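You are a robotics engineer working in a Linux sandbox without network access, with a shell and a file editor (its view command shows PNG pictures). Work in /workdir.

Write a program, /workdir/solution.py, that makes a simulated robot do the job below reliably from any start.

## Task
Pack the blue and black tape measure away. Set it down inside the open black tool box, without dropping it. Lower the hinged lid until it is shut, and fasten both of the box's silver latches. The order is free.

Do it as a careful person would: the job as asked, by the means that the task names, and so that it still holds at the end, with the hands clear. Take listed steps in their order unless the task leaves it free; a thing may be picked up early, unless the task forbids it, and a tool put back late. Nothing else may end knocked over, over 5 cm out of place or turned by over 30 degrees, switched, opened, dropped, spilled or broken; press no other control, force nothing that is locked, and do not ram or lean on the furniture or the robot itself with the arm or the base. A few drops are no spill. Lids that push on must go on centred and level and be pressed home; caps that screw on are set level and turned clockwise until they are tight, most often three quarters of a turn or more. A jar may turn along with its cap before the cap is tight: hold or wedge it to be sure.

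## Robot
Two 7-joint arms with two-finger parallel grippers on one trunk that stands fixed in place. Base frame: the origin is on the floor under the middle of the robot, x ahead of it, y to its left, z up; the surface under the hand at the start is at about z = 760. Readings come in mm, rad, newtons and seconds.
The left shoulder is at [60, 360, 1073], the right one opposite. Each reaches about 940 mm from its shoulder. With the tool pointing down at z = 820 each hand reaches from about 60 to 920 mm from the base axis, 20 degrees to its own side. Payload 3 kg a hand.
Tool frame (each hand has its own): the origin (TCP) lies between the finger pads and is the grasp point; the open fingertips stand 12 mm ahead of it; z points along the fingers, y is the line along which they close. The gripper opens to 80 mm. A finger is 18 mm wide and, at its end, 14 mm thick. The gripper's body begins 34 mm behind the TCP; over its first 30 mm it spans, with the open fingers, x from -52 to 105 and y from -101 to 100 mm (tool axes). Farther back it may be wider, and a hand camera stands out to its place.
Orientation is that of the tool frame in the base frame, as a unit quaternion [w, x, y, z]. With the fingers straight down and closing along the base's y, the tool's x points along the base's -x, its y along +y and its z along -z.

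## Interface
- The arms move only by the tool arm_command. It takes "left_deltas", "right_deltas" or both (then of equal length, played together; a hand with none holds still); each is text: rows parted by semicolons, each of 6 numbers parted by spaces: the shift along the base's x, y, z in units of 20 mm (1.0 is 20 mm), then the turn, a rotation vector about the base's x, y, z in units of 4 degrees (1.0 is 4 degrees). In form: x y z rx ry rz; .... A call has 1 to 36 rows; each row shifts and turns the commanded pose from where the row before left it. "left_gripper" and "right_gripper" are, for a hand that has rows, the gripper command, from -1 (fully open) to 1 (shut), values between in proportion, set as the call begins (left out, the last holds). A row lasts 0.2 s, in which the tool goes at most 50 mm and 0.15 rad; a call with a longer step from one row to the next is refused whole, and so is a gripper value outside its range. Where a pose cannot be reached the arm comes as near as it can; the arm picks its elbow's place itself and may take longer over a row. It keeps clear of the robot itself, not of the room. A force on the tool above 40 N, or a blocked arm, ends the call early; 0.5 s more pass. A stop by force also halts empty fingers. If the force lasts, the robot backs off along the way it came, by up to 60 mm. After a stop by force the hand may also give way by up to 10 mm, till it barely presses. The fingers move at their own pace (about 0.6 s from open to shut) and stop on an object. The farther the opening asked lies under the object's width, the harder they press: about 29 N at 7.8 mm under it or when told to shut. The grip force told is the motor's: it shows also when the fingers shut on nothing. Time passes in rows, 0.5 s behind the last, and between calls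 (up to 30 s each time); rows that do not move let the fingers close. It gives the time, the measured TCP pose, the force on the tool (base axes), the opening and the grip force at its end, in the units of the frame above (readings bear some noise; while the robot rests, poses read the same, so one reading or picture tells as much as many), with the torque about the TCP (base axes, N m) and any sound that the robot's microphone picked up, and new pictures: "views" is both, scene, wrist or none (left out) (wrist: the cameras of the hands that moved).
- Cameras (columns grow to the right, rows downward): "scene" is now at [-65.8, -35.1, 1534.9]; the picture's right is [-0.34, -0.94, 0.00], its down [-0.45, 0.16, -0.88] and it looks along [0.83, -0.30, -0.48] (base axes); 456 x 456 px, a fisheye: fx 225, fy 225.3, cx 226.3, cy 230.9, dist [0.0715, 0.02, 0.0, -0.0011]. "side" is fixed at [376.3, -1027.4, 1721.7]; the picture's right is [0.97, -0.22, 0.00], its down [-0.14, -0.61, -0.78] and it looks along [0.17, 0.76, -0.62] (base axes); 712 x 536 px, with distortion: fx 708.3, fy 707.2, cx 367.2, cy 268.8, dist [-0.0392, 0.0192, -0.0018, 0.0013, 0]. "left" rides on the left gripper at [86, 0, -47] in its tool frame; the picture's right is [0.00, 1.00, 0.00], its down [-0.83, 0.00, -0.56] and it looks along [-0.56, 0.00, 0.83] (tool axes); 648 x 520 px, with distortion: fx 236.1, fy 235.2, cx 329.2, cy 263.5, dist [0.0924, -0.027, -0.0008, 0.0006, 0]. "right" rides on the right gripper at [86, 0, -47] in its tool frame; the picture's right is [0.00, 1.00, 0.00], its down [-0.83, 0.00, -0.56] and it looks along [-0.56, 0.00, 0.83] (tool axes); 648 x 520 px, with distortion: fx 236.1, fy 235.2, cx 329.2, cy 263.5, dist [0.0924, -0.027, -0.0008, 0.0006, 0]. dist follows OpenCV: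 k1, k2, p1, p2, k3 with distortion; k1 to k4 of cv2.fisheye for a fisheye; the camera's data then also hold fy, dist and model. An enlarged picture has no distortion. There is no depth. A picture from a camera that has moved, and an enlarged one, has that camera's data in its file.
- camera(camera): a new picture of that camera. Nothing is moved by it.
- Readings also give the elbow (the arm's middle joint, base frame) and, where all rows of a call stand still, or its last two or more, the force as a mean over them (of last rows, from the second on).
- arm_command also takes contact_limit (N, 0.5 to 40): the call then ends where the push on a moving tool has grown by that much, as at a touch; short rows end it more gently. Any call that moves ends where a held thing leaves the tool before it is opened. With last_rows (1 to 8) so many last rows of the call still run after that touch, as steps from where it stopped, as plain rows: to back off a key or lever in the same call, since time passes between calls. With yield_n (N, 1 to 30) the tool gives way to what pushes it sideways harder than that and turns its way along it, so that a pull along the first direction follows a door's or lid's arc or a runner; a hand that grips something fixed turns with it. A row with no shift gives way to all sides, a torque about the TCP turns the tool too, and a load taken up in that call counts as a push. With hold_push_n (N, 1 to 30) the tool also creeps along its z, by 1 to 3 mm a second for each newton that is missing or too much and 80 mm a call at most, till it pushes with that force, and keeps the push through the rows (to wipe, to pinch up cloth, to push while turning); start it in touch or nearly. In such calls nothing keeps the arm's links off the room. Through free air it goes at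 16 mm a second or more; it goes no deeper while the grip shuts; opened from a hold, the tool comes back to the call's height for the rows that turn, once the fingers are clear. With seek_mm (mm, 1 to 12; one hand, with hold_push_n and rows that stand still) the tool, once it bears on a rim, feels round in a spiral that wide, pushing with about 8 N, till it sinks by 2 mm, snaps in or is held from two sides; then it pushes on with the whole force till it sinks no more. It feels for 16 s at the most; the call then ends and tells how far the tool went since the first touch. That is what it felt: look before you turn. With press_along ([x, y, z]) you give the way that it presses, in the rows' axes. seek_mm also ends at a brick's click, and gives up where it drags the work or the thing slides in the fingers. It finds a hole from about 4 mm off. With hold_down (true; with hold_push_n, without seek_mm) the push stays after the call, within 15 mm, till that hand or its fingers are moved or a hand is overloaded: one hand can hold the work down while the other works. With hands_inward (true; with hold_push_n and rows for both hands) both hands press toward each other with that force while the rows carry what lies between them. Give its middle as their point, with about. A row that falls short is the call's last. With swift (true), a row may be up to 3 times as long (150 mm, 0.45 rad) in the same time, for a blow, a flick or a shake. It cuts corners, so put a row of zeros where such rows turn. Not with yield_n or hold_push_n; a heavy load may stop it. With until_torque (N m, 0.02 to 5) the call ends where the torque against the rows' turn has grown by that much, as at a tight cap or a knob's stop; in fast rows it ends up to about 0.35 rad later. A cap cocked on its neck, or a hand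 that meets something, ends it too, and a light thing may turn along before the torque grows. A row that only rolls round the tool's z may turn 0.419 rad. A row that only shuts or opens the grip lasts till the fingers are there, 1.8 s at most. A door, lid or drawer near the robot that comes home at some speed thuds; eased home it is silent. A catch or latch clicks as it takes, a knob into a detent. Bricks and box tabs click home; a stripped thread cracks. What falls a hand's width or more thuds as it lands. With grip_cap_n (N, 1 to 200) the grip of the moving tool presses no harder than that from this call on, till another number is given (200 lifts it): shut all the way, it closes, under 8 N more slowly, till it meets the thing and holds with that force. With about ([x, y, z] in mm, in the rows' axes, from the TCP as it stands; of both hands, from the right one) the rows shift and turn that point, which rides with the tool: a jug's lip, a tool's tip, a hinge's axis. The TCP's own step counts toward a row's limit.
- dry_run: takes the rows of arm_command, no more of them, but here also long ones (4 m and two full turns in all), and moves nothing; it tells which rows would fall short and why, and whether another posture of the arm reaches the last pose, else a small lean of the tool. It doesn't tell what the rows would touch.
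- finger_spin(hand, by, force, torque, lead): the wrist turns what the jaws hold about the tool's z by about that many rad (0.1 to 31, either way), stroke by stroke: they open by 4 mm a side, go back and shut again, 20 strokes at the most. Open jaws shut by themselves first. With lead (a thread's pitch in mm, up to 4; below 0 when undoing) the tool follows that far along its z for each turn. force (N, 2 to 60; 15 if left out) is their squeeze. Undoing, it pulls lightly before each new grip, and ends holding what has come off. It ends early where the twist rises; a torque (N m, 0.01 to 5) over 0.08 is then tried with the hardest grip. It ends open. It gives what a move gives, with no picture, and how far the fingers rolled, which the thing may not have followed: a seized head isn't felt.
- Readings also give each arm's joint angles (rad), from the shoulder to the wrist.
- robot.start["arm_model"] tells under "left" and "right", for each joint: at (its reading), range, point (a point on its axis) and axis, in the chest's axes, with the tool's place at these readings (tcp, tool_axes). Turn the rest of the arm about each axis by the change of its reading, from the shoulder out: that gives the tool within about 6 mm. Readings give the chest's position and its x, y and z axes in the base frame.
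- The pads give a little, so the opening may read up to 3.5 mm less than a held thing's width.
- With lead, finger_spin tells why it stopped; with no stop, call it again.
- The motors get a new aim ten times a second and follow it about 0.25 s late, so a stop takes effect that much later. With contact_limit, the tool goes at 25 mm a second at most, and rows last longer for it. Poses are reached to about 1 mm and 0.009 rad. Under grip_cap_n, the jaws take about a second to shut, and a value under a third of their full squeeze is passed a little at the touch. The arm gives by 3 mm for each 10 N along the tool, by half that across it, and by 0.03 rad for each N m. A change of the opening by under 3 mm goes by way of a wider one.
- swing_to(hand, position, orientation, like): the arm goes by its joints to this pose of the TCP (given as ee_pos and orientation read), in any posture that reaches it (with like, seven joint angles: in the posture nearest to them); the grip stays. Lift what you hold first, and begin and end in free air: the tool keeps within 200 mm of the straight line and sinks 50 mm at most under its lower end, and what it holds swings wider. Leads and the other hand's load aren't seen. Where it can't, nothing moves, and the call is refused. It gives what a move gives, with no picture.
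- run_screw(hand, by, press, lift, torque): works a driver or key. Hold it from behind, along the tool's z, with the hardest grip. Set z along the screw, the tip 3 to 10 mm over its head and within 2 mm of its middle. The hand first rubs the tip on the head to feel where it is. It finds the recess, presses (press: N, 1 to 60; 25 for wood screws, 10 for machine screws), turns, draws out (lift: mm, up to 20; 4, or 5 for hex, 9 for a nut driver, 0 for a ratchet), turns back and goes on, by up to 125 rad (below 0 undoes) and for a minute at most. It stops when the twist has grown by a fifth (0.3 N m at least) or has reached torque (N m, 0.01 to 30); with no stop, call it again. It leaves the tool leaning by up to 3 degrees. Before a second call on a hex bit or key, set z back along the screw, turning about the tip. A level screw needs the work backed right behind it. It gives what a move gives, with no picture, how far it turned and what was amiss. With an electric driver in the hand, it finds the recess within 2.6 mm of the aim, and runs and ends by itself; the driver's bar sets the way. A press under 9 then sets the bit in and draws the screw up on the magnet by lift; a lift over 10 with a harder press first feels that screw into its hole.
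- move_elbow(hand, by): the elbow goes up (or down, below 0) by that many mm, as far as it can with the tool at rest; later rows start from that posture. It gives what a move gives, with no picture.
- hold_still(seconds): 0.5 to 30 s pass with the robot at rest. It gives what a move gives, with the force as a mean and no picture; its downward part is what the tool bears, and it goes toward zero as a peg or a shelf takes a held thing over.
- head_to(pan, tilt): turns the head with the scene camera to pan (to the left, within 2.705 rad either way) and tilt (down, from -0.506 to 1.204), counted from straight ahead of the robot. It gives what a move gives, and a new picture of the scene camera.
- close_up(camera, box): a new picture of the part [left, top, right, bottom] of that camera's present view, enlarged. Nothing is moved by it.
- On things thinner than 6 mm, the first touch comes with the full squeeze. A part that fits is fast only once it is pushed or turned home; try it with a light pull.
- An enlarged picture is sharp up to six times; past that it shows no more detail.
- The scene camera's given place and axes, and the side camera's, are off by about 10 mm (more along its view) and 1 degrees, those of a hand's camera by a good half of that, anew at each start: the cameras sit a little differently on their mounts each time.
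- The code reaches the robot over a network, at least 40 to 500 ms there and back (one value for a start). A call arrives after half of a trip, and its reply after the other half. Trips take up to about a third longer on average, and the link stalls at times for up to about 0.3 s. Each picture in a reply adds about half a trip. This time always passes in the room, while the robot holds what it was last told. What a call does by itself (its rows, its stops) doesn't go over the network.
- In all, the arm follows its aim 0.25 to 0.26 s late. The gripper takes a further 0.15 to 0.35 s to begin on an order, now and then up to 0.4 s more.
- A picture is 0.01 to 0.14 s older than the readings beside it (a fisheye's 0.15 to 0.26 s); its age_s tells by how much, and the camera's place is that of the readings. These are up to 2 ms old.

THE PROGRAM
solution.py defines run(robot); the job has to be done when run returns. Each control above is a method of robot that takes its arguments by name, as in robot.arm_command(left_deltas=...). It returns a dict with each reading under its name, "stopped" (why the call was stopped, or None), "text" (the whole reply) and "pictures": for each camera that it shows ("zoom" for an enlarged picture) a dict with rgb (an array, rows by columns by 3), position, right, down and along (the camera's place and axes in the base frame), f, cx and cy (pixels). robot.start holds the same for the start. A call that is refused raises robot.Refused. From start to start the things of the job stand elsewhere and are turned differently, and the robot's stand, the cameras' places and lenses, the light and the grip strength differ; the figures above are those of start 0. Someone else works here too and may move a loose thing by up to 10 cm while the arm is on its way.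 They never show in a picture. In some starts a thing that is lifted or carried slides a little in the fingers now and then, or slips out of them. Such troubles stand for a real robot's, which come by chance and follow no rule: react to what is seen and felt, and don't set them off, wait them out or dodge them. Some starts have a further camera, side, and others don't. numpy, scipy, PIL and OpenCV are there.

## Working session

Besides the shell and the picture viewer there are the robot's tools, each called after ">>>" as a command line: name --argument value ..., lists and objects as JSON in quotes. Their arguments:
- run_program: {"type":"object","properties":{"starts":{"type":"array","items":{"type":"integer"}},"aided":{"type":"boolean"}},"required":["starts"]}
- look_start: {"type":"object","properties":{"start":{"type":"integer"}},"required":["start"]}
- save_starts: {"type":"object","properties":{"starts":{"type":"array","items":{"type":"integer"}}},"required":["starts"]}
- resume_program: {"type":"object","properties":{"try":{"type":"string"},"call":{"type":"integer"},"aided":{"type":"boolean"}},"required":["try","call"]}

Start 0 reads:
time_s: 0.0
left_ee_pos: [608.2, 277.6, 1296.0]
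left_orientation: [0.0, 0.0, 1.0, 0.0]
left_wrist_force: [-0.3, -0.9, 1.1]
left_ft_torque: [-0.02, 0.01, 0.03]
left_opening: 80.0
left_grip_force: 0.1
left_joint angles: [0.061, 0.028, 0.091, 1.454, -0.002, 1.66, 0.15]
left_elbow: [149.1, 344.6, 1385.6]
right_ee_pos: [588.4, -237.5, 1311.8]
right_orientation: [0.0, 0.0, 1.0, 0.0]
right_wrist_force: [0.5, -0.8, -0.9]
right_ft_torque: [0.01, 0.01, 0.01]
right_opening: 79.9
right_grip_force: 0.0
right_joint angles: [0.133, 0.003, 0.096, 1.44, 0.0, 1.696, 0.229]
right_elbow: [140.1, -339.4, 1388.8]
chest position: [-0.3, -0.0, 1073.0]
chest axes: [[1.0, -0.0002, 0.0], [0.0002, 1.0, 0.0], [0.0, 0.0, 1.0]]
head pan, tilt: [-0.344, 0.497]
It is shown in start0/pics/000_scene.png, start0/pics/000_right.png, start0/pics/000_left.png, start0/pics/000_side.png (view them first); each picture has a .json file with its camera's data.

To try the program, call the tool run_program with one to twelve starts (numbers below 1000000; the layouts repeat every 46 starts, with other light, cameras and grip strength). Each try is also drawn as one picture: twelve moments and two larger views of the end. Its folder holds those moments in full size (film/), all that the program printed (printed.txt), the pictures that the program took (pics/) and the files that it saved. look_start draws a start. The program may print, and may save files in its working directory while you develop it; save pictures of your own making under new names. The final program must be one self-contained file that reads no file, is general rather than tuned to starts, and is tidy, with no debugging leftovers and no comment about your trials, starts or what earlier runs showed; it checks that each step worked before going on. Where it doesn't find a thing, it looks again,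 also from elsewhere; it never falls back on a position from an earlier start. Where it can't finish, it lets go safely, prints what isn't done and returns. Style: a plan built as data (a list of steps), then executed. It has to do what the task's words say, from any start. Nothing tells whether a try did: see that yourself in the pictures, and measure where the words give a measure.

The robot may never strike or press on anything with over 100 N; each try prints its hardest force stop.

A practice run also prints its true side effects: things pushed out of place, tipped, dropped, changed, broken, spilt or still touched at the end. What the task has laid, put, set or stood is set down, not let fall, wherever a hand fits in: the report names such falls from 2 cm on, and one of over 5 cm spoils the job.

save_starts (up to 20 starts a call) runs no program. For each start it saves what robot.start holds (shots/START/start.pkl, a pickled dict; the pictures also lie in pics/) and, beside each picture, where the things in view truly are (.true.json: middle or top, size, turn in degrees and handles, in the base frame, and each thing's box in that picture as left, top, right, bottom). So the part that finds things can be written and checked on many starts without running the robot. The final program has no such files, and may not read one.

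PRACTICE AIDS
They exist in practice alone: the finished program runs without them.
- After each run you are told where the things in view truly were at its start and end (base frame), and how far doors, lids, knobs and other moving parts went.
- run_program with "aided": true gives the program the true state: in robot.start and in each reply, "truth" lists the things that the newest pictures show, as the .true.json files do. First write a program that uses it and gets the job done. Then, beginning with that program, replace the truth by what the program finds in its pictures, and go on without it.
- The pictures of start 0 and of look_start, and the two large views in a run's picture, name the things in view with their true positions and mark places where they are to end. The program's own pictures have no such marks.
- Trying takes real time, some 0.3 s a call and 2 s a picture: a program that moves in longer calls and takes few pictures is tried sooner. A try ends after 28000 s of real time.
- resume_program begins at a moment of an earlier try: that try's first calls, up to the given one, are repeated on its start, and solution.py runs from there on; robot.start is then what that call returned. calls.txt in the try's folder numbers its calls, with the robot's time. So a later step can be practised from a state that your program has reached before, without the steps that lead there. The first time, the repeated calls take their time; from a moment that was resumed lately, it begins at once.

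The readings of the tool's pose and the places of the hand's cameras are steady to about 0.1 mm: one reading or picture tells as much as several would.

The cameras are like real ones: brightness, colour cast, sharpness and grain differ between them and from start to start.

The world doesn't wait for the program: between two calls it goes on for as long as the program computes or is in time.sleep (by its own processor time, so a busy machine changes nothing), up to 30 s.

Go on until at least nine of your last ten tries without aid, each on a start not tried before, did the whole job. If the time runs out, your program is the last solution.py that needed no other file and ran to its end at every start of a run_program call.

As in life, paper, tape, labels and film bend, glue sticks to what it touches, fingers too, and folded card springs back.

```bash
cd /workdir; ls -laR . | head -50; cat start0/pics/*.json; nproc; python3 -V; pip list 2>/dev/null
```

```text
.:
total 16
drwxr-xr-x  4 agent agent 4096 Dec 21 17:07 .
drwxr-xr-x 22 root  root  4096 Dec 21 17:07 ..
drwxr-xr-x  2 agent agent 4096 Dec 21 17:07 pics
drwxr-xr-x  3 agent agent 4096 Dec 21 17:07 start0

./pics:
total 8
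drwxr-xr-x 2 agent agent 4096 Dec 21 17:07 .
drwxr-xr-x 4 agent agent 4096 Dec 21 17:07 ..

./start0:
total 12
drwxr-xr-x 3 agent agent 4096 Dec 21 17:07 .
drwxr-xr-x 4 agent agent 4096 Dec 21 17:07 ..
drwxr-xr-x 2 agent agent 4096 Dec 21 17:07 pics

./start0/pics:
total 1556
drwxr-xr-x 2 agent agent   4096 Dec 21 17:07 .
drwxr-xr-x 3 agent agent   4096 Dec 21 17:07 ..
-rw-r--r-- 1 agent agent    271 Jan  1  1970 000_left.json
-rw-r--r-- 1 agent agent 399881 Jan  1  1970 000_left.png
-rw-r--r-- 1 agent agent    273 Jan  1  1970 000_right.json
-rw-r--r-- 1 agent agent 409485 Jan  1  1970 000_right.png
-rw-r--r-- 1 agent agent    267 Jan  1  1970 000_scene.json
-rw-r--r-- 1 agent agent 274956 Jan  1  1970 000_scene.png
-rw-r--r-- 1 agent agent    277 Jan  1  1970 000_side.json
-rw-r--r-- 1 agent agent 476746 Jan  1  1970 000_side.png
{"position": [522.1, 278.0, 1343.6], "right": [0.001, 1.0, -0.0005], "down": [0.8268, -0.0005, 0.5625], "along": [0.5625, -0.001, -0.8268], "f": 236.1, "cx": 329.2, "cy": 263.5, "fy": 235.2, "dist": [0.0924, -0.027, -0.0008, 0.0006, 0], "model": "radial", "age_s": 0.017}{"position": [503.0, -236.8, 1359.6], "right": [0.001, 1.0, -0.0004], "down": [0.8268, -0.0006, 0.5624], "along": [0.5624, -0.0009, -0.8268], "f": 236.1, "cx": 329.2, "cy": 263.5, "fy": 235.2, "dist": [0.0924, -0.027, -0.0008, 0.0006, 0], "model": "radial", "age_s": 0.044}{"position": [-65.8, -35.1, 1534.9], "right": [-0.3369, -0.9415, 0.0], "down": [-0.4489, 0.1606, -0.879], "along": [0.8276, -0.2962, -0.4767], "f": 225.0, "cx": 226.3, "cy": 230.9, "fy": 225.3, "dist": [0.0715, 0.02, 0.0, -0.0011], "model": "fisheye", "age_s": 0.185}{"position": [376.3, -1027.4, 1721.7], "right": [0.9749, -0.2227, 0.0], "down": [-0.1385, -0.6061, -0.7832], "along": [0.1744, 0.7636, -0.6217], "f":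 708.3, "cx": 367.2, "cy": 268.8, "fy": 707.2, "dist": [-0.0392, 0.0192, -0.0018, 0.0013, 0], "model": "radial", "age_s": 0.017}2
Python 3.13.15
```

View /workdir/start0/pics/000_scene.png

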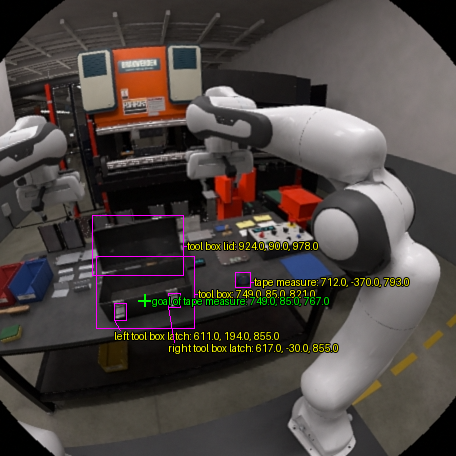

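View /workdir/start0/pics/000_right.png

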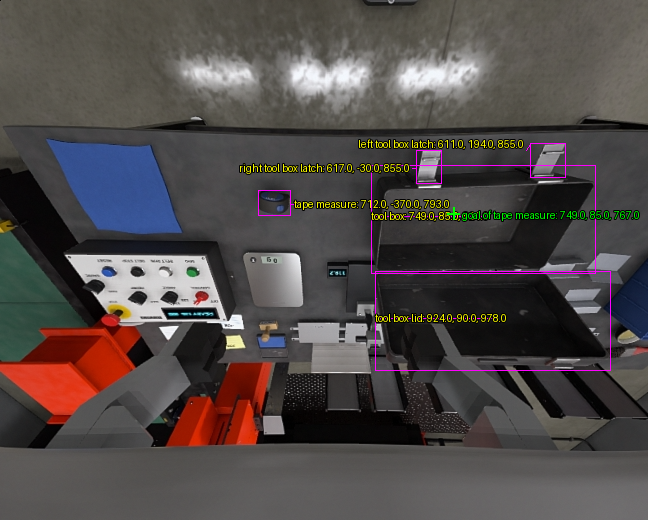

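View /workdir/start0/pics/000_left.png

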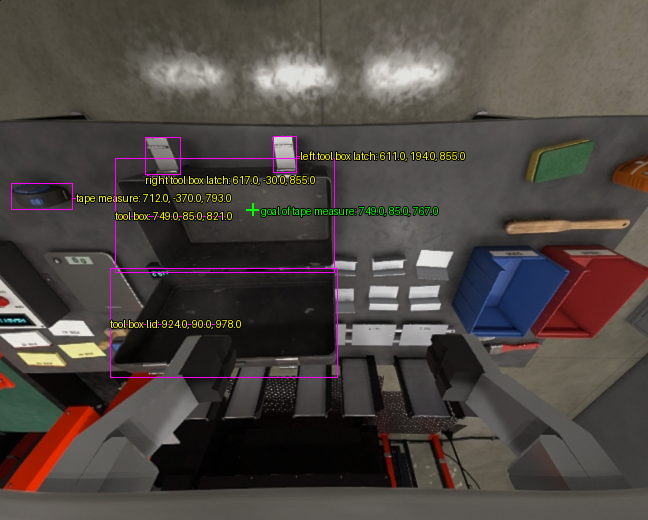

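View /workdir/start0/pics/000_side.png

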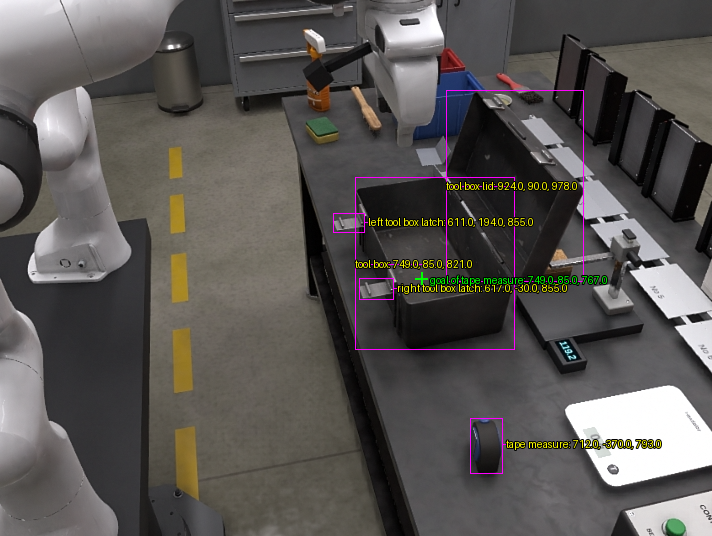

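>>> save_starts --starts '[0,1,2,3,4,5,6,7,8,9,10,11,12,13,14,15,16,17,18,19]'

```text
shots/0: start.pkl, pics/000_scene.true.json, pics/000_right.true.json, pics/000_left.true.json, pics/000_side.true.json
shots/1: start.pkl, pics/000_scene.true.json, pics/000_right.true.json, pics/000_left.true.json, pics/000_side.true.json
shots/2: start.pkl, pics/000_scene.true.json, pics/000_right.true.json, pics/000_left.true.json, pics/000_side.true.json
shots/3: start.pkl, pics/000_scene.true.json, pics/000_right.true.json, pics/000_left.true.json, pics/000_side.true.json
shots/4: start.pkl, pics/000_scene.true.json, pics/000_right.true.json, pics/000_left.true.json, pics/000_side.true.json
shots/5: start.pkl, pics/000_scene.true.json, pics/000_right.true.json, pics/000_left.true.json, pics/000_side.true.json
shots/6: start.pkl, pics/000_scene.true.json, pics/000_right.true.json, pics/000_left.true.json, pics/000_side.true.json
shots/7: start.pkl, pics/000_scene.true.json, pics/000_right.true.json, pics/000_left.true.json, pics/000_side.true.json
shots/8: start.pkl, pics/000_scene.true.json, pics/000_right.true.json, pics/000_left.true.json, pics/000_side.true.json
shots/9: start.pkl, pics/000_scene.true.json, pics/000_right.true.json, pics/000_left.true.json, pics/000_side.true.json
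shots/10: start.pkl, pics/000_scene.true.json, pics/000_right.true.json, pics/000_left.true.json, pics/000_side.true.json
shots/11: start.pkl, pics/000_scene.true.json, pics/000_right.true.json, pics/000_left.true.json, pics/000_side.true.json
shots/12: start.pkl, pics/000_scene.true.json, pics/000_right.true.json, pics/000_left.true.json, pics/000_side.true.json
shots/13: start.pkl, pics/000_scene.true.json, pics/000_right.true.json, pics/000_left.true.json, pics/000_side.true.json
shots/14: start.pkl, pics/000_scene.true.json, pics/000_right.true.json, pics/000_left.true.json, pics/000_side.true.json
shots/15: start.pkl, pics/000_scene.true.json, pics/000_right.true.json, pics/000_left.true.json, pics/000_side.true.json
shots/16: start.pkl, pics/000_scene.true.json, pics/000_right.true.json, pics/000_left.true.json, pics/000_side.true.json
shots/17: start.pkl, pics/000_scene.true.json, pics/000_right.true.json, pics/000_left.true.json, pics/000_side.true.json
shots/18: start.pkl, pics/000_scene.true.json, pics/000_right.true.json, pics/000_left.true.json, pics/000_side.true.json
shots/19: start.pkl, pics/000_scene.true.json, pics/000_right.true.json, pics/000_left.true.json, pics/000_side.true.json
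```

>>> look_start --start 1

```text
time_s: 0.0
left_ee_pos: [502.0, 205.7, 1301.5]
left_orientation: [0.0, 0.0, 1.0, 0.0]
left_wrist_force: [-0.2, -0.4, 1.0]
left_ft_torque: [0.02, 0.03, 0.02]
left_opening: 80.0
left_grip_force: 0.1
left_joint angles: [0.166, -0.25, 0.141, 1.747, 0.035, 1.641, 0.305]
left_elbow: [60.4, 348.7, 1399.3]
right_ee_pos: [558.2, -275.8, 1240.8]
right_orientation: [0.0, 0.0, 1.0, 0.0]
right_wrist_force: [-0.2, 0.8, 0.1]
right_ft_torque: [0.01, -0.02, 0.01]
right_opening: 79.8
right_grip_force: 0.0
right_joint angles: [0.066, -0.171, 0.091, 1.827, 0.016, 1.485, 0.155]
right_elbow: [86.4, -352.1, 1397.0]
chest position: [-0.1, 0.2, 1072.9]
chest axes: [[1.0, 0.0, 0.0], [0.0, 1.0, 0.0], [0.0, 0.0, 1.0]]
head pan, tilt: [0.017, 1.065]
pictures: runs/002_start1/pics/000_scene.png, runs/002_start1/pics/000_right.png, runs/002_start1/pics/000_left.png, runs/002_start1/pics/000_side.png
```

>>> save_starts --starts '[20,21,22,23,24,25,26,27,28,29,30,31,32,33,34,35,36,37,38,39]'

```text
shots/20: start.pkl, pics/000_scene.true.json, pics/000_right.true.json, pics/000_left.true.json, pics/000_side.true.json
shots/21: start.pkl, pics/000_scene.true.json, pics/000_right.true.json, pics/000_left.true.json, pics/000_side.true.json
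shots/22: start.pkl, pics/000_scene.true.json, pics/000_right.true.json, pics/000_left.true.json, pics/000_side.true.json
shots/23: start.pkl, pics/000_scene.true.json, pics/000_right.true.json, pics/000_left.true.json, pics/000_side.true.json
shots/24: start.pkl, pics/000_scene.true.json, pics/000_right.true.json, pics/000_left.true.json, pics/000_side.true.json
shots/25: start.pkl, pics/000_scene.true.json, pics/000_right.true.json, pics/000_left.true.json, pics/000_side.true.json
shots/26: start.pkl, pics/000_scene.true.json, pics/000_right.true.json, pics/000_left.true.json, pics/000_side.true.json
shots/27: start.pkl, pics/000_scene.true.json, pics/000_right.true.json, pics/000_left.true.json, pics/000_side.true.json
shots/28: start.pkl, pics/000_scene.true.json, pics/000_right.true.json, pics/000_left.true.json, pics/000_side.true.json
shots/29: start.pkl, pics/000_scene.true.json, pics/000_right.true.json, pics/000_left.true.json, pics/000_side.true.json
shots/30: start.pkl, pics/000_scene.true.json, pics/000_right.true.json, pics/000_left.true.json, pics/000_side.true.json
shots/31: start.pkl, pics/000_scene.true.json, pics/000_right.true.json, pics/000_left.true.json, pics/000_side.true.json
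shots/32: start.pkl, pics/000_scene.true.json, pics/000_right.true.json, pics/000_left.true.json, pics/000_side.true.json
shots/33: start.pkl, pics/000_scene.true.json, pics/000_right.true.json, pics/000_left.true.json, pics/000_side.true.json
shots/34: start.pkl, pics/000_scene.true.json, pics/000_right.true.json, pics/000_left.true.json, pics/000_side.true.json
shots/35: start.pkl, pics/000_scene.true.json, pics/000_right.true.json, pics/000_left.true.json, pics/000_side.true.json
shots/36: start.pkl, pics/000_scene.true.json, pics/000_right.true.json, pics/000_left.true.json, pics/000_side.true.json
shots/37: start.pkl, pics/000_scene.true.json, pics/000_right.true.json, pics/000_left.true.json, pics/000_side.true.json
shots/38: start.pkl, pics/000_scene.true.json, pics/000_right.true.json, pics/000_left.true.json, pics/000_side.true.json
shots/39: start.pkl, pics/000_scene.true.json, pics/000_right.true.json, pics/000_left.true.json, pics/000_side.true.json
```

>>> save_starts --starts '[40,41,42,43,44,45]'

```text
shots/40: start.pkl, pics/000_scene.true.json, pics/000_right.true.json, pics/000_left.true.json, pics/000_side.true.json
shots/41: start.pkl, pics/000_scene.true.json, pics/000_right.true.json, pics/000_left.true.json, pics/000_side.true.json
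shots/42: start.pkl, pics/000_scene.true.json, pics/000_right.true.json, pics/000_left.true.json, pics/000_side.true.json
shots/43: start.pkl, pics/000_scene.true.json, pics/000_right.true.json, pics/000_left.true.json, pics/000_side.true.json
shots/44: start.pkl, pics/000_scene.true.json, pics/000_right.true.json, pics/000_left.true.json, pics/000_side.true.json
shots/45: start.pkl, pics/000_scene.true.json, pics/000_right.true.json, pics/000_left.true.json, pics/000_side.true.json
```

```bash
cd /workdir; ls shots/0 shots/0/pics; cat shots/0/pics/000_right.true.json; python3 -c "
import pickle
s=pickle.load(open('shots/0/start.pkl','rb'))
for k,v in s.items():
    if k=='pictures':
        for c,p in v.items(): print(c,{a:(b if a!='rgb' else b.shape) for a,b in p.items()})
    else: print(k,repr(v))
"; python3 -c "import cv2,scipy,numpy;print(cv2.__version__,scipy.__version__,numpy.__version__)"; python3 -c "import matplotlib"; python3 -c "import torch";  python3 -c "import sklearn"; which gcc; free -g
```

```text
shots/0:
pics
start.pkl

shots/0/pics:
000_left.json
000_left.png
000_left.true.json
000_right.json
000_right.png
000_right.true.json
000_scene.json
000_scene.png
000_scene.true.json
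000_side.json
000_side.png
000_side.true.json
{"time_s": 0.0, "things": [{"name": "tape measure", "centre": [712.0, -370.0, 793.0], "size": [72.0, 32.0, 67.0], "yaw": 82.0, "tilt": 1, "foot_top_z": [760.0, 827.0], "box": [258, 190, 290, 215]}, {"name": "tool box", "centre": [749.0, 85.0, 821.0], "size": [400.0, 208.0, 123.0], "yaw": -88.0, "tilt": 0, "foot_top_z": [760.0, 883.0], "box": [371, 165, 595, 273]}, {"name": "tool box lid", "centre": [924.0, 90.0, 978.0], "handles": [[916.0, 90.0, 1089.0]], "moves": "turns", "axis": [-0.03, 1.0, 0.0], "pivot": [855.0, 88.0, 884.0], "now": 105.0, "shut_open": [0.0, 105.0], "box": [375, 271, 610, 370]}, {"name": "left tool box latch", "centre": [611.0, 194.0, 855.0], "handles": [[585.0, 193.0, 853.0]], "moves": "turns", "axis": [0.03, -1.0, 0.0], "pivot": [634.0, 194.0, 861.0], "now": 90.0, "shut_open": [0.0, 90.0], "box": [530, 143, 565, 177]}, {"name": "right tool box latch", "centre": [617.0, -30.0, 855.0], "handles": [[591.0, -31.0, 853.0]], "moves": "turns", "axis": [0.03, -1.0, 0.0], "pivot": [640.0, -30.0, 861.0], "now": 90.0, "shut_open": [0.0, 90.0], "box": [416, 150, 441, 183]}]}stopped None
text 'time_s: 0.0\nleft_ee_pos: [608.2, 277.6, 1296.0]\nleft_orientation: [0.0, 0.0, 1.0, 0.0]\nleft_wrist_force: [-0.3, -0.9, 1.1]\nleft_ft_torque: [-0.02, 0.01, 0.03]\nleft_opening: 80.0\nleft_grip_force: 0.1\nleft_joint angles: [0.061, 0.028, 0.091, 1.454, -0.002, 1.66, 0.15]\nleft_elbow: [149.1, 344.6, 1385.6]\nright_ee_pos: [588.4, -237.5, 1311.8]\nright_orientation: [0.0, 0.0, 1.0, 0.0]\nright_wrist_force: [0.5, -0.8, -0.9]\nright_ft_torque: [0.01, 0.01, 0.01]\nright_opening: 79.9\nright_grip_force: 0.0\nright_joint angles: [0.133, 0.003, 0.096, 1.44, 0.0, 1.696, 0.229]\nright_elbow: [140.1, -339.4, 1388.8]\nchest position: [-0.3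, -0.0, 1073.0]\nchest axes: [[1.0, -0.0002, 0.0], [0.0002, 1.0, 0.0], [0.0, 0.0, 1.0]]\nhead pan, tilt: [-0.344, 0.497]'
time_s 0.0
left_ee_pos [608.2, 277.6, 1296.0]
left_orientation [0.0, 0.0, 1.0, 0.0]
left_wrist_force [-0.3, -0.9, 1.1]
left_ft_torque [-0.02, 0.01, 0.03]
left_opening 80.0
left_grip_force 0.1
left_joint angles [0.061, 0.028, 0.091, 1.454, -0.002, 1.66, 0.15]
left_elbow [149.1, 344.6, 1385.6]
right_ee_pos [588.4, -237.5, 1311.8]
right_orientation [0.0, 0.0, 1.0, 0.0]
right_wrist_force [0.5, -0.8, -0.9]
right_ft_torque [0.01, 0.01, 0.01]
right_opening 79.9
right_grip_force 0.0
right_joint angles [0.133, 0.003, 0.096, 1.44, 0.0, 1.696, 0.229]
right_elbow [140.1, -339.4, 1388.8]
chest position [-0.3, -0.0, 1073.0]
chest axes [[1.0, -0.0002, 0.0], [0.0002, 1.0, 0.0], [0.0, 0.0, 1.0]]
head pan, tilt [-0.344, 0.497]
scene {'position': array([ -65.8,  -35.1, 1534.9]), 'right': array([-0.3369, -0.9415,  0.    ]), 'down': array([-0.4489,  0.1606, -0.879 ]), 'along': array([ 0.8276, -0.2962, -0.4767]), 'f': 225.0, 'cx': 226.3, 'cy': 230.9, 'fy': 225.3, 'dist': array([ 0.0715,  0.02  ,  0.    , -0.0011]), 'model': 'fisheye', 'age_s': 0.185, 'rgb': (456, 456, 3)}
right {'position': array([ 503. , -236.8, 1359.6]), 'right': array([ 1.e-03,  1.e+00, -4.e-04]), 'down': array([ 8.268e-01, -6.000e-04,  5.624e-01]), 'along': array([ 0.5624, -0.0009, -0.8268]), 'f': 236.1, 'cx': 329.2, 'cy': 263.5, 'fy': 235.2, 'dist': array([ 0.0924, -0.027 , -0.0008,  0.0006,  0.    ]), 'model': 'radial', 'age_s': 0.044, 'rgb': (520, 648, 3)}
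left {'position': array([ 522.1,  278. , 1343.6]), 'right': array([ 1.e-03,  1.e+00, -5.e-04]), 'down': array([ 8.268e-01, -5.000e-04,  5.625e-01]), 'along': array([ 0.5625, -0.001 , -0.8268]), 'f': 236.1, 'cx': 329.2, 'cy': 263.5, 'fy': 235.2, 'dist': array([ 0.0924, -0.027 , -0.0008,  0.0006,  0.    ]), 'model': 'radial', 'age_s': 0.017, 'rgb': (520, 648, 3)}
side {'position': array([  376.3, -1027.4,  1721.7]), 'right': array([ 0.9749, -0.2227,  0.    ]), 'down': array([-0.1385, -0.6061, -0.7832]), 'along': array([ 0.1744,  0.7636, -0.6217]), 'f': 708.3, 'cx': 367.2, 'cy': 268.8, 'fy': 707.2, 'dist': array([-0.0392,  0.0192, -0.0018,  0.0013,  0.    ]), 'model': 'radial', 'age_s': 0.017, 'rgb': (536, 712, 3)}
arm_model {'left': {'at': [0.06074, 0.02775, 0.09041, 1.45403, -0.00244, 1.65981, 0.15062], 'range': [[-2.86234, 2.86234], [-1.72788, 1.72788], [-2.86234, 2.86234], [0.10472, 3.03687], [-2.86234, 2.86234], [-0.57596, 3.12414], [-3.64774, 2.07694]], 'point': [[60.0, 360.0, 0.0], [60.0, 360.0, 0.0], [68.7, 359.5, 315.9], [150.3, 347.0, 313.6], [521.2, 290.9, 430.0], [521.2, 290.9, 430.0], [608.2, 277.6, 323.0]], 'axis': [[0.0, 0.0, -1.0], [0.0607, 0.9982, 0.0], [-0.0276, 0.0017, -0.9996], [0.1505, 0.9886, -0.0025], [-0.9847, 0.1497, -0.089], [0.1503, 0.9886, 0.0], [-0.0001, 0.0, 1.0]], 'slides': [False, False, False, False, False, False, False], 'tcp': [608.2, 277.6, 223.0], 'tool_axes': [[-1.0, 0.0003, -0.0001], [0.0003, 1.0, 0.0], [0.0001, 0.0, -1.0]]}, 'right': {'at': [0.13212, 0.00419, 0.09634, 1.44042, -0.00052, 1.69698, 0.22864], 'range': [[-2.86234, 2.86234], [-1.72788, 1.72788], [-2.86234, 2.86234], [0.10472, 3.03687], [-2.86234, 2.86234], [-0.57596, 3.12414], [-3.64774, 2.07694]], 'point': [[60.0, -360.0, 0.0], [60.0, -360.0, 0.0], [61.3, -359.8, 316.0], [141.7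, -341.1, 315.7], [502.6, -257.3, 445.8], [502.6, -257.3, 445.8], [588.3, -237.4, 338.8]], 'axis': [[0.0, 0.0, 1.0], [-0.1318, 0.9913, 0.0], [0.0042, 0.0006, 1.0], [-0.2265, 0.974, 0.0004], [0.9663, 0.2246, 0.1258], [-0.2264, 0.974, 0.0], [0.0, -0.0001, -1.0]], 'slides': [False, False, False, False, False, False, False], 'tcp': [588.3, -237.4, 238.8], 'tool_axes': [[-1.0, 0.0002, 0.0], [0.0002, 1.0, -0.0001], [0.0, -0.0001, -1.0]]}}
4.12.0 1.16.1 2.3.5
               total        used        free      shared  buff/cache   available
Mem:               3           0           3           0           0           3
Swap:              0           0           0Traceback (most recent call last):
  File "<string>", line 1, in <module>
    import matplotlib
ModuleNotFoundError: No module named 'matplotlib'
Traceback (most recent call last):
  File "<string>", line 1, in <module>
    import torch
ModuleNotFoundError: No module named 'torch'
Traceback (most recent call last):
  File "<string>", line 1, in <module>
    import sklearn
ModuleNotFoundError: No module named 'sklearn'
which: no gcc in (/usr/local/sbin:/usr/local/bin:/usr/sbin:/usr/bin:/sbin:/bin)
```

```bash
cd /workdir; mkdir -p dev; cat > dev/common.py <<'E'
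import json,pickle,glob,numpy as np,cv2,os
def truth(i):
    d={}
    for f in glob.glob(f'/workdir/shots/{i}/pics/*.true.json'):
        for t in json.load(open(f))['things']: d[t['name']]=t
    return d
def start(i): return pickle.load(open(f'/workdir/shots/{i}/start.pkl','rb'))
E
cd dev; python3 -c "
from common import *
for i in range(46):
    t=truth(i); s=start(i)
    b=t.get('tool box');m=t.get('tape measure');l=t.get('tool box lid');a=t.get('left tool box latch');c=t.get('right tool box latch')
    print(i,'box',b['centre'],b['size'],b['yaw'],b['foot_top_z'],'tape',m and (m['centre'],m['size'],m['yaw'],m['tilt']),'lid',l['now'],l['shut_open'],'lat',a and a['now'],c and c['now'],len(t),list(s['pictures']), s['left_ee_pos'],s['right_ee_pos'],s['head pan, tilt'])
" | sed 's/\.0\b//g'
```

```text
0 box [749, 85, 821] [400, 208, 123] -88 [760, 883] tape ([712, -370, 793], [72, 32, 67], 82, 1) lid 105 [0, 105] lat 90 90 5 ['scene', 'right', 'left', 'side'] [608.2, 277.6, 1296] [588.4, -237.5, 1311.8] [-0.344, 0.497]
1 box [677, 40, 821] [400, 208, 123] 81 [760, 883] tape ([719, -470, 793], [72, 32, 67], 123, 1) lid 105 [0, 105] lat 90 90 5 ['scene', 'right', 'left', 'side'] [502, 205.7, 1301.5] [558.2, -275.8, 1240.8] [0.017, 1.065]
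2 box [778, 229, 821] [400, 208, 123] -98 [760, 883] tape ([720, -38, 793], [72, 32, 67], -14, 1) lid 105 [0, 105] lat 90 90 5 ['scene', 'right', 'left', 'side'] [439.8, 315.2, 1265.6] [485.1, -10, 1257.3] [0.269, 0.253]
3 box [703, 10, 821] [400, 208, 123] 88 [760, 883] tape ([769, -256, 793], [72, 32, 67], 41, 1) lid 105 [0, 105] lat 90 90 5 ['scene', 'right', 'left', 'side'] [531.9, 202, 1285.2] [562.6, -305.3, 1263.1] [0.333, 0.824]
4 box [692, 156, 821] [400, 208, 123] -81 [760, 883] tape ([655, -432, 793], [72, 32, 67], -98, 1) lid 105 [0, 105] lat 90 90 5 ['scene', 'right', 'left', 'side'] [573.5, 331.1, 1263.3] [464.6, -139.8, 1256.3] [0.15, 0.991]
5 box [714, 65, 821] [400, 208, 123] -92 [760, 883] tape ([862, -316, 793], [72, 32, 67], 55, 1) lid 105 [0, 105] lat 90 90 5 ['scene', 'right', 'left', 'side'] [450.9, 179.5, 1308.8] [558.1, -219.2, 1299.9] [-0.26, 0.897]
6 box [686, -143, 821] [400, 208, 123] -71 [760, 883] tape ([712, -553, 793], [72, 32, 67], -135, 1) lid 105 [0, 105] lat 90 90 5 ['scene', 'right', 'left', 'side'] [559.8, -2.3, 1242] [401.7, -397.4, 1328.2] [-0.546, 0.531]
7 box [604, 0, 821] [400, 208, 123] 92 [760, 883] tape ([570, -366, 793], [72, 32, 67], -71, 1) lid 105 [0, 105] lat 90 90 5 ['scene', 'right', 'left', 'side'] [534.5, 254.8, 1322.8] [597.4, -248, 1245] [0.14, 0.679]
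8 box [761, 118, 821] [400, 208, 123] -93 [760, 883] tape ([645, -423, 793], [72, 32, 67], -49, 1) lid 105 [0, 105] lat 90 90 5 ['scene', 'right', 'left', 'side'] [528.2, 249.4, 1329.5] [476, -94.5, 1258.2] [-0.328, 0.326]
9 box [750, 50, 821] [400, 208, 123] -90 [760, 883] tape ([666, -458, 793], [72, 32, 67], 16, 1) lid 105 [0, 105] lat 90 90 5 ['scene', 'right', 'left', 'side'] [609.3, 305.4, 1256] [436.9, -210.9, 1321.2] [0.202, 0.906]
10 box [685, 157, 821] [400, 208, 123] 103 [760, 883] tape ([812, -381, 793], [72, 32, 67], -99, 1) lid 105 [0, 105] lat 90 90 5 ['scene', 'right', 'left', 'side'] [552.4, 374, 1280.9] [551.2, -139.9, 1238] [0.382, 0.85]
11 box [700, 0, 821] [400, 208, 123] -90 [760, 883] tape ([733, -367, 793], [72, 32, 67], 144, 1) lid 105 [0, 105] lat 90 90 5 ['scene', 'right', 'left', 'side'] [618.5, 162, 1232.9] [521.9, -229.8, 1252.7] [0.145, 0.415]
12 box [736, 198, 821] [400, 208, 123] 80 [760, 883] tape ([674, -281, 793], [72, 32, 67], -26, 1) lid 105 [0, 105] lat 90 90 5 ['scene', 'right', 'left', 'side'] [528.6, 280.7, 1311.8] [479.2, -76.8, 1277.4] [0.433, 0.435]
13 box [684, 64, 821] [400, 208, 123] -72 [760, 883] tape ([612, -266, 793], [72, 32, 67], -140, 1) lid 105 [0, 105] lat 90 90 5 ['scene', 'right', 'left', 'side'] [503.6, 263.2, 1318.9] [569.9, -281.2, 1272.2] [-0.229, 1.056]
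14 box [696, 233, 821] [400, 208, 123] 98 [760, 883] tape ([751, -374, 793], [72, 32, 67], -18, 1) lid 105 [0, 105] lat 90 90 5 ['scene', 'right', 'left', 'side'] [462.6, 298.9, 1245.2] [554.7, -75.2, 1240] [0, 0.775]
15 box [705, 173, 821] [400, 208, 123] 88 [760, 883] tape ([690, -278, 793], [72, 32, 67], -117, 1) lid 105 [0, 105] lat 90 90 5 ['scene', 'right', 'left', 'side'] [526.9, 344.4, 1249.1] [512.4, -126.4, 1249.3] [0.124, 0.661]
16 box [690, 114, 821] [400, 208, 123] -100 [760, 883] tape ([605, -148, 793], [72, 32, 67], -159, 1) lid 105 [0, 105] lat 90 90 5 ['scene', 'right', 'left', 'side'] [557.8, 412.5, 1280.6] [534, -165.3, 1249.8] [0.099, 0.815]
17 box [740, 19, 821] [400, 208, 123] -91 [760, 883] tape ([860, -278, 793], [72, 32, 67], 143, 1) lid 105 [0, 105] lat 90 90 5 ['scene', 'right', 'left', 'side'] [587.4, 287.9, 1231.2] [484.9, -214.9, 1284.1] [0.405, 0.799]
18 box [742, 37, 821] [400, 208, 123] 83 [760, 883] tape ([630, -309, 793], [72, 32, 67], 123, 1) lid 105 [0, 105] lat 90 90 5 ['scene', 'right', 'left', 'side'] [492, 226.5, 1260.3] [491.5, -174.9, 1308.8] [-0.002, 0.433]
19 box [706, 93, 821] [400, 208, 123] -86 [760, 883] tape ([741, -340, 793], [72, 32, 67], 104, 1) lid 105 [0, 105] lat 90 90 5 ['scene', 'right', 'left', 'side'] [553.7, 356.9, 1261.7] [582.8, -196.9, 1244.6] [-0.098, 0.588]
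20 box [614, 155, 821] [400, 208, 123] -82 [760, 883] tape ([753, -268, 793], [72, 32, 67], 59, 1) lid 105 [0, 105] lat 90 90 5 ['scene', 'right', 'left', 'side'] [528.4, 323.3, 1291.6] [524.4, -55.4, 1272.4] [0.031, 0.761]
21 box [753, 239, 821] [400, 208, 123] 91 [760, 883] tape ([745, -411, 793], [72, 32, 67], 77, 1) lid 105 [0, 105] lat 90 90 5 ['scene', 'right', 'left', 'side'] [533.4, 352.8, 1312] [473.7, -104.9, 1266.3] [0.155, 0.644]
22 box [781, 43, 821] [400, 208, 123] -93 [760, 883] tape ([716, -293, 793], [72, 32, 67], 123, 1) lid 105 [0, 105] lat 90 90 5 ['scene', 'right', 'left', 'side'] [609.3, 249, 1262.2] [589.2, -271.5, 1253.8] [0.311, 0.476]
23 box [711, 110, 821] [400, 208, 123] 89 [760, 883] tape ([720, -348, 793], [72, 32, 67], -124, 1) lid 105 [0, 105] lat 90 90 5 ['scene', 'right', 'left', 'side'] [453.4, 269.7, 1236.4] [608.4, -220.8, 1237.3] [0.003, 0.986]
24 box [768, 151, 821] [400, 208, 123] -78 [760, 883] tape ([778, -145, 793], [72, 32, 67], -101, 1) lid 105 [0, 105] lat 90 90 5 ['scene', 'right', 'left', 'side'] [498.4, 281.7, 1281.8] [478.2, -82.6, 1272.5] [-0.068, 0.934]
25 box [803, 289, 821] [400, 208, 123] -95 [760, 883] tape ([739, -137, 793], [72, 32, 67], 180, 1) lid 105 [0, 105] lat 90 90 5 ['scene', 'right', 'left', 'side'] [415.7, 450.2, 1281.9] [518.9, -43.3, 1230] [0.525, 0.276]
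26 box [674, 229, 821] [400, 208, 123] 103 [760, 883] tape ([677, -560, 793], [72, 32, 67], 175, 1) lid 105 [0, 105] lat 90 90 5 ['scene', 'right', 'left', 'side'] [433.5, 298.2, 1329] [484, -33.2, 1325.4] [-0.148, 0.869]
27 box [681, 156, 821] [400, 208, 123] 85 [760, 883] tape ([687, -174, 793], [72, 32, 67], 78, 1) lid 105 [0, 105] lat 90 90 5 ['scene', 'right', 'left', 'side'] [465.6, 260.6, 1264.3] [471.9, -111.4, 1302.8] [0.297, 1.058]
28 box [737, 204, 821] [400, 208, 123] 90 [760, 883] tape ([783, -402, 793], [72, 32, 67], -15, 1) lid 105 [0, 105] lat 90 90 5 ['scene', 'right', 'left', 'side'] [451.4, 306, 1333.1] [474, -104.2, 1332.6] [-0.024, 0.92]
29 box [678, -50, 821] [400, 208, 123] 97 [760, 883] tape ([615, -447, 793], [72, 32, 67], 87, 1) lid 105 [0, 105] lat 90 90 5 ['scene', 'right', 'left', 'side'] [531.2, 128.2, 1316.1] [449.3, -269.6, 1325.5] [-0.243, 1.066]
30 box [718, 235, 821] [400, 208, 123] 94 [760, 883] tape ([725, -493, 793], [72, 32, 67], 89, 1) lid 105 [0, 105] lat 90 90 5 ['scene', 'right', 'left', 'side'] [484, 314.7, 1280.6] [531.8, -44.2, 1248.2] [0.187, 1.011]
31 box [661, 52, 821] [400, 208, 123] 97 [760, 883] tape ([807, -422, 793], [72, 32, 67], -74, 1) lid 105 [0, 105] lat 90 90 5 ['scene', 'right', 'left', 'side'] [588.5, 213.7, 1287.6] [542.4, -215.5, 1228.9] [-0.241, 0.738]
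32 box [725, 178, 821] [400, 208, 123] -103 [760, 883] tape ([778, -197, 793], [72, 32, 67], -122, 1) lid 105 [0, 105] lat 90 90 5 ['scene', 'right', 'left', 'side'] [473.7, 412.9, 1272.1] [474.7, -99.4, 1253.7] [0.524, 1.051]
33 box [681, 103, 821] [400, 208, 123] 81 [760, 883] tape ([819, -374, 793], [72, 32, 67], -174, 1) lid 105 [0, 105] lat 90 90 5 ['scene', 'right', 'left', 'side'] [602.8, 260.4, 1275.1] [552.4, -147.7, 1259] [0.099, 0.623]
34 box [700, 50, 821] [400, 208, 123] -90 [760, 883] tape ([661, -205, 793], [72, 32, 67], -123, 1) lid 105 [0, 105] lat 90 90 5 ['scene', 'right', 'left', 'side'] [541.9, 300.7, 1276.8] [483.9, -235.7, 1293.5] [0.38, 1.016]
35 box [650, -3, 821] [400, 208, 123] -89 [760, 883] tape ([741, -254, 793], [72, 32, 67], -15, 1) lid 105 [0, 105] lat 90 90 5 ['scene', 'right', 'left', 'side'] [564.4, 208.6, 1298.4] [540.5, -322.2, 1318.7] [-0.059, 0.309]
36 box [657, 191, 821] [400, 208, 123] -92 [760, 883] tape ([734, -443, 793], [72, 32, 67], -74, 1) lid 105 [0, 105] lat 90 90 5 ['scene', 'right', 'left', 'side'] [510.6, 317.2, 1312.8] [527.8, -69.2, 1229.2] [0.314, 0.506]
37 box [790, 52, 821] [400, 208, 123] -93 [760, 883] tape ([757, -268, 793], [72, 32, 67], 53, 1) lid 105 [0, 105] lat 90 90 5 ['scene', 'right', 'left', 'side'] [514.1, 223.7, 1254.8] [516.2, -165.7, 1278.1] [0.035, 0.433]
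38 box [726, -45, 821] [400, 208, 123] 80 [760, 883] tape ([741, -437, 793], [72, 32, 67], 41, 1) lid 105 [0, 105] lat 90 90 5 ['scene', 'right', 'left', 'side'] [467.2, 131.3, 1325.2] [577.1, -376, 1287] [-0.202, 0.333]
39 box [726, -3, 821] [400, 208, 123] -103 [760, 883] tape ([852, -258, 793], [72, 32, 67], -175, 1) lid 105 [0, 105] lat 90 90 5 ['scene', 'right', 'left', 'side'] [521.8, 169.3, 1264.4] [614.3, -239.8, 1268.1] [0.136, 0.663]
40 box [706, 204, 821] [400, 208, 123] 93 [760, 883] tape ([763, -287, 793], [72, 32, 67], 72, 1) lid 105 [0, 105] lat 90 90 5 ['scene', 'right', 'left', 'side'] [464.8, 336.6, 1261.1] [547, -153.1, 1250] [0.159, 0.387]
41 box [698, 97, 821] [400, 208, 123] 69 [760, 883] tape ([766, -246, 793], [72, 32, 67], -89, 1) lid 105 [0, 105] lat 90 90 5 ['scene', 'right', 'left', 'side'] [569.2, 237.1, 1256.7] [541.5, -170.7, 1264.3] [0.29, 0.525]
42 box [777, 37, 821] [400, 208, 123] -95 [760, 883] tape ([851, -325, 793], [72, 32, 67], -128, 1) lid 105 [0, 105] lat 90 90 5 ['scene', 'right', 'left', 'side'] [486.1, 199.6, 1286.1] [510, -172.9, 1246.9] [-0.113, 0.794]
43 box [718, 35, 821] [400, 208, 123] -81 [760, 883] tape ([783, -263, 793], [72, 32, 67], 152, 1) lid 105 [0, 105] lat 90 90 5 ['scene', 'right', 'left', 'side'] [447.4, 187.9, 1276.2] [603.2, -304.6, 1261.9] [0.138, 0.806]
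44 box [682, -136, 821] [400, 208, 123] 76 [760, 883] tape ([738, -496, 793], [72, 32, 67], 174, 1) lid 105 [0, 105] lat 90 90 5 ['scene', 'right', 'left', 'side'] [475.3, 97.1, 1333.3] [448.4, -346.5, 1266.1] [-0.485, 0.787]
45 box [705, -37, 821] [400, 208, 123] -95 [760, 883] tape ([819, -395, 793], [72, 32, 67], -107, 1) lid 105 [0, 105] lat 90 90 5 ['scene', 'right', 'left', 'side'] [486.6, 202.1, 1249.2] [464.8, -270.4, 1274.7] [0.105, 1]
```

```bash
cd /workdir/dev; mkdir -p out; python3 -c "
from common import *
for cam in ['right','side']:
  for k in range(0,4):
    ims=[]
    for i in range(k*12,min(46,k*12+12)):
        im=start(i)['pictures'][cam]['rgb'][:,:,::-1].copy()
        im=cv2.resize(im,(520,410),interpolation=cv2.INTER_AREA)
        cv2.putText(im,str(i),(5,25),0,0.9,(0,255,255),2); ims.append(im)
    while len(ims)<12: ims.append(ims[0]*0)
    cv2.imwrite(f'out/m_{cam}{k}.png',np.vstack([np.hstack(ims[r*4:r*4+4]) for r in range(3)]))
for i in range(46):
    t=truth(i); l=t['tool box lid']; b=t['tool box']; a=t['left tool box latch'];c=t['right tool box latch']
    ax=np.array(l['axis']); y=np.radians(b['yaw']); v=np.array([np.cos(y),np.sin(y),0]); v*=np.sign(v[1]); u=np.cross(v,[0,0,1])
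    R=np.array([u,v,[0,0,1]]); C=np.array(b['centre'])*[1,1,0]
    f=lambda p:np.round(R@(np.array(p)-C)).astype(int).tolist()
    if i<8: print(i,f(l['pivot']),f(l['handles'][0]),f(l['centre']),f(a['pivot']),f(a['centre']),f(a['handles'][0]),f(c['pivot']))
"
```

```text
0 [106, -1, 884] [167, -1, 1089] [175, -1, 978] [-111, 113, 861] [-134, 114, 855] [-160, 114, 853] [-113, -111, 861]
1 [-106, -1, 884] [-167, 0, 1089] [-174, 0, 978] [112, -112, 861] [135, -112, 855] [162, -112, 853] [112, 112, 861]
2 [106, 0, 884] [167, 0, 1089] [175, 0, 978] [-113, 111, 861] [-135, 111, 855] [-161, 112, 853] [-111, -113, 861]
3 [-106, 0, 884] [-167, 1, 1089] [-174, 1, 978] [111, -113, 861] [134, -112, 855] [160, -113, 853] [112, 111, 861]
4 [106, 0, 884] [167, 0, 1089] [174, 1, 978] [-112, 112, 861] [-135, 112, 855] [-162, 112, 853] [-112, -112, 861]
5 [106, 1, 884] [167, 1, 1089] [175, 1, 978] [-113, 111, 861] [-136, 110, 855] [-162, 110, 853] [-111, -113, 861]
6 [106, 0, 884] [167, 0, 1089] [175, 0, 978] [-111, 112, 861] [-135, 112, 855] [-161, 113, 853] [-112, -111, 861]
7 [-106, 0, 884] [-167, 0, 1089] [-174, -1, 978] [112, -112, 861] [135, -112, 855] [161, -112, 853] [112, 112, 861]
```

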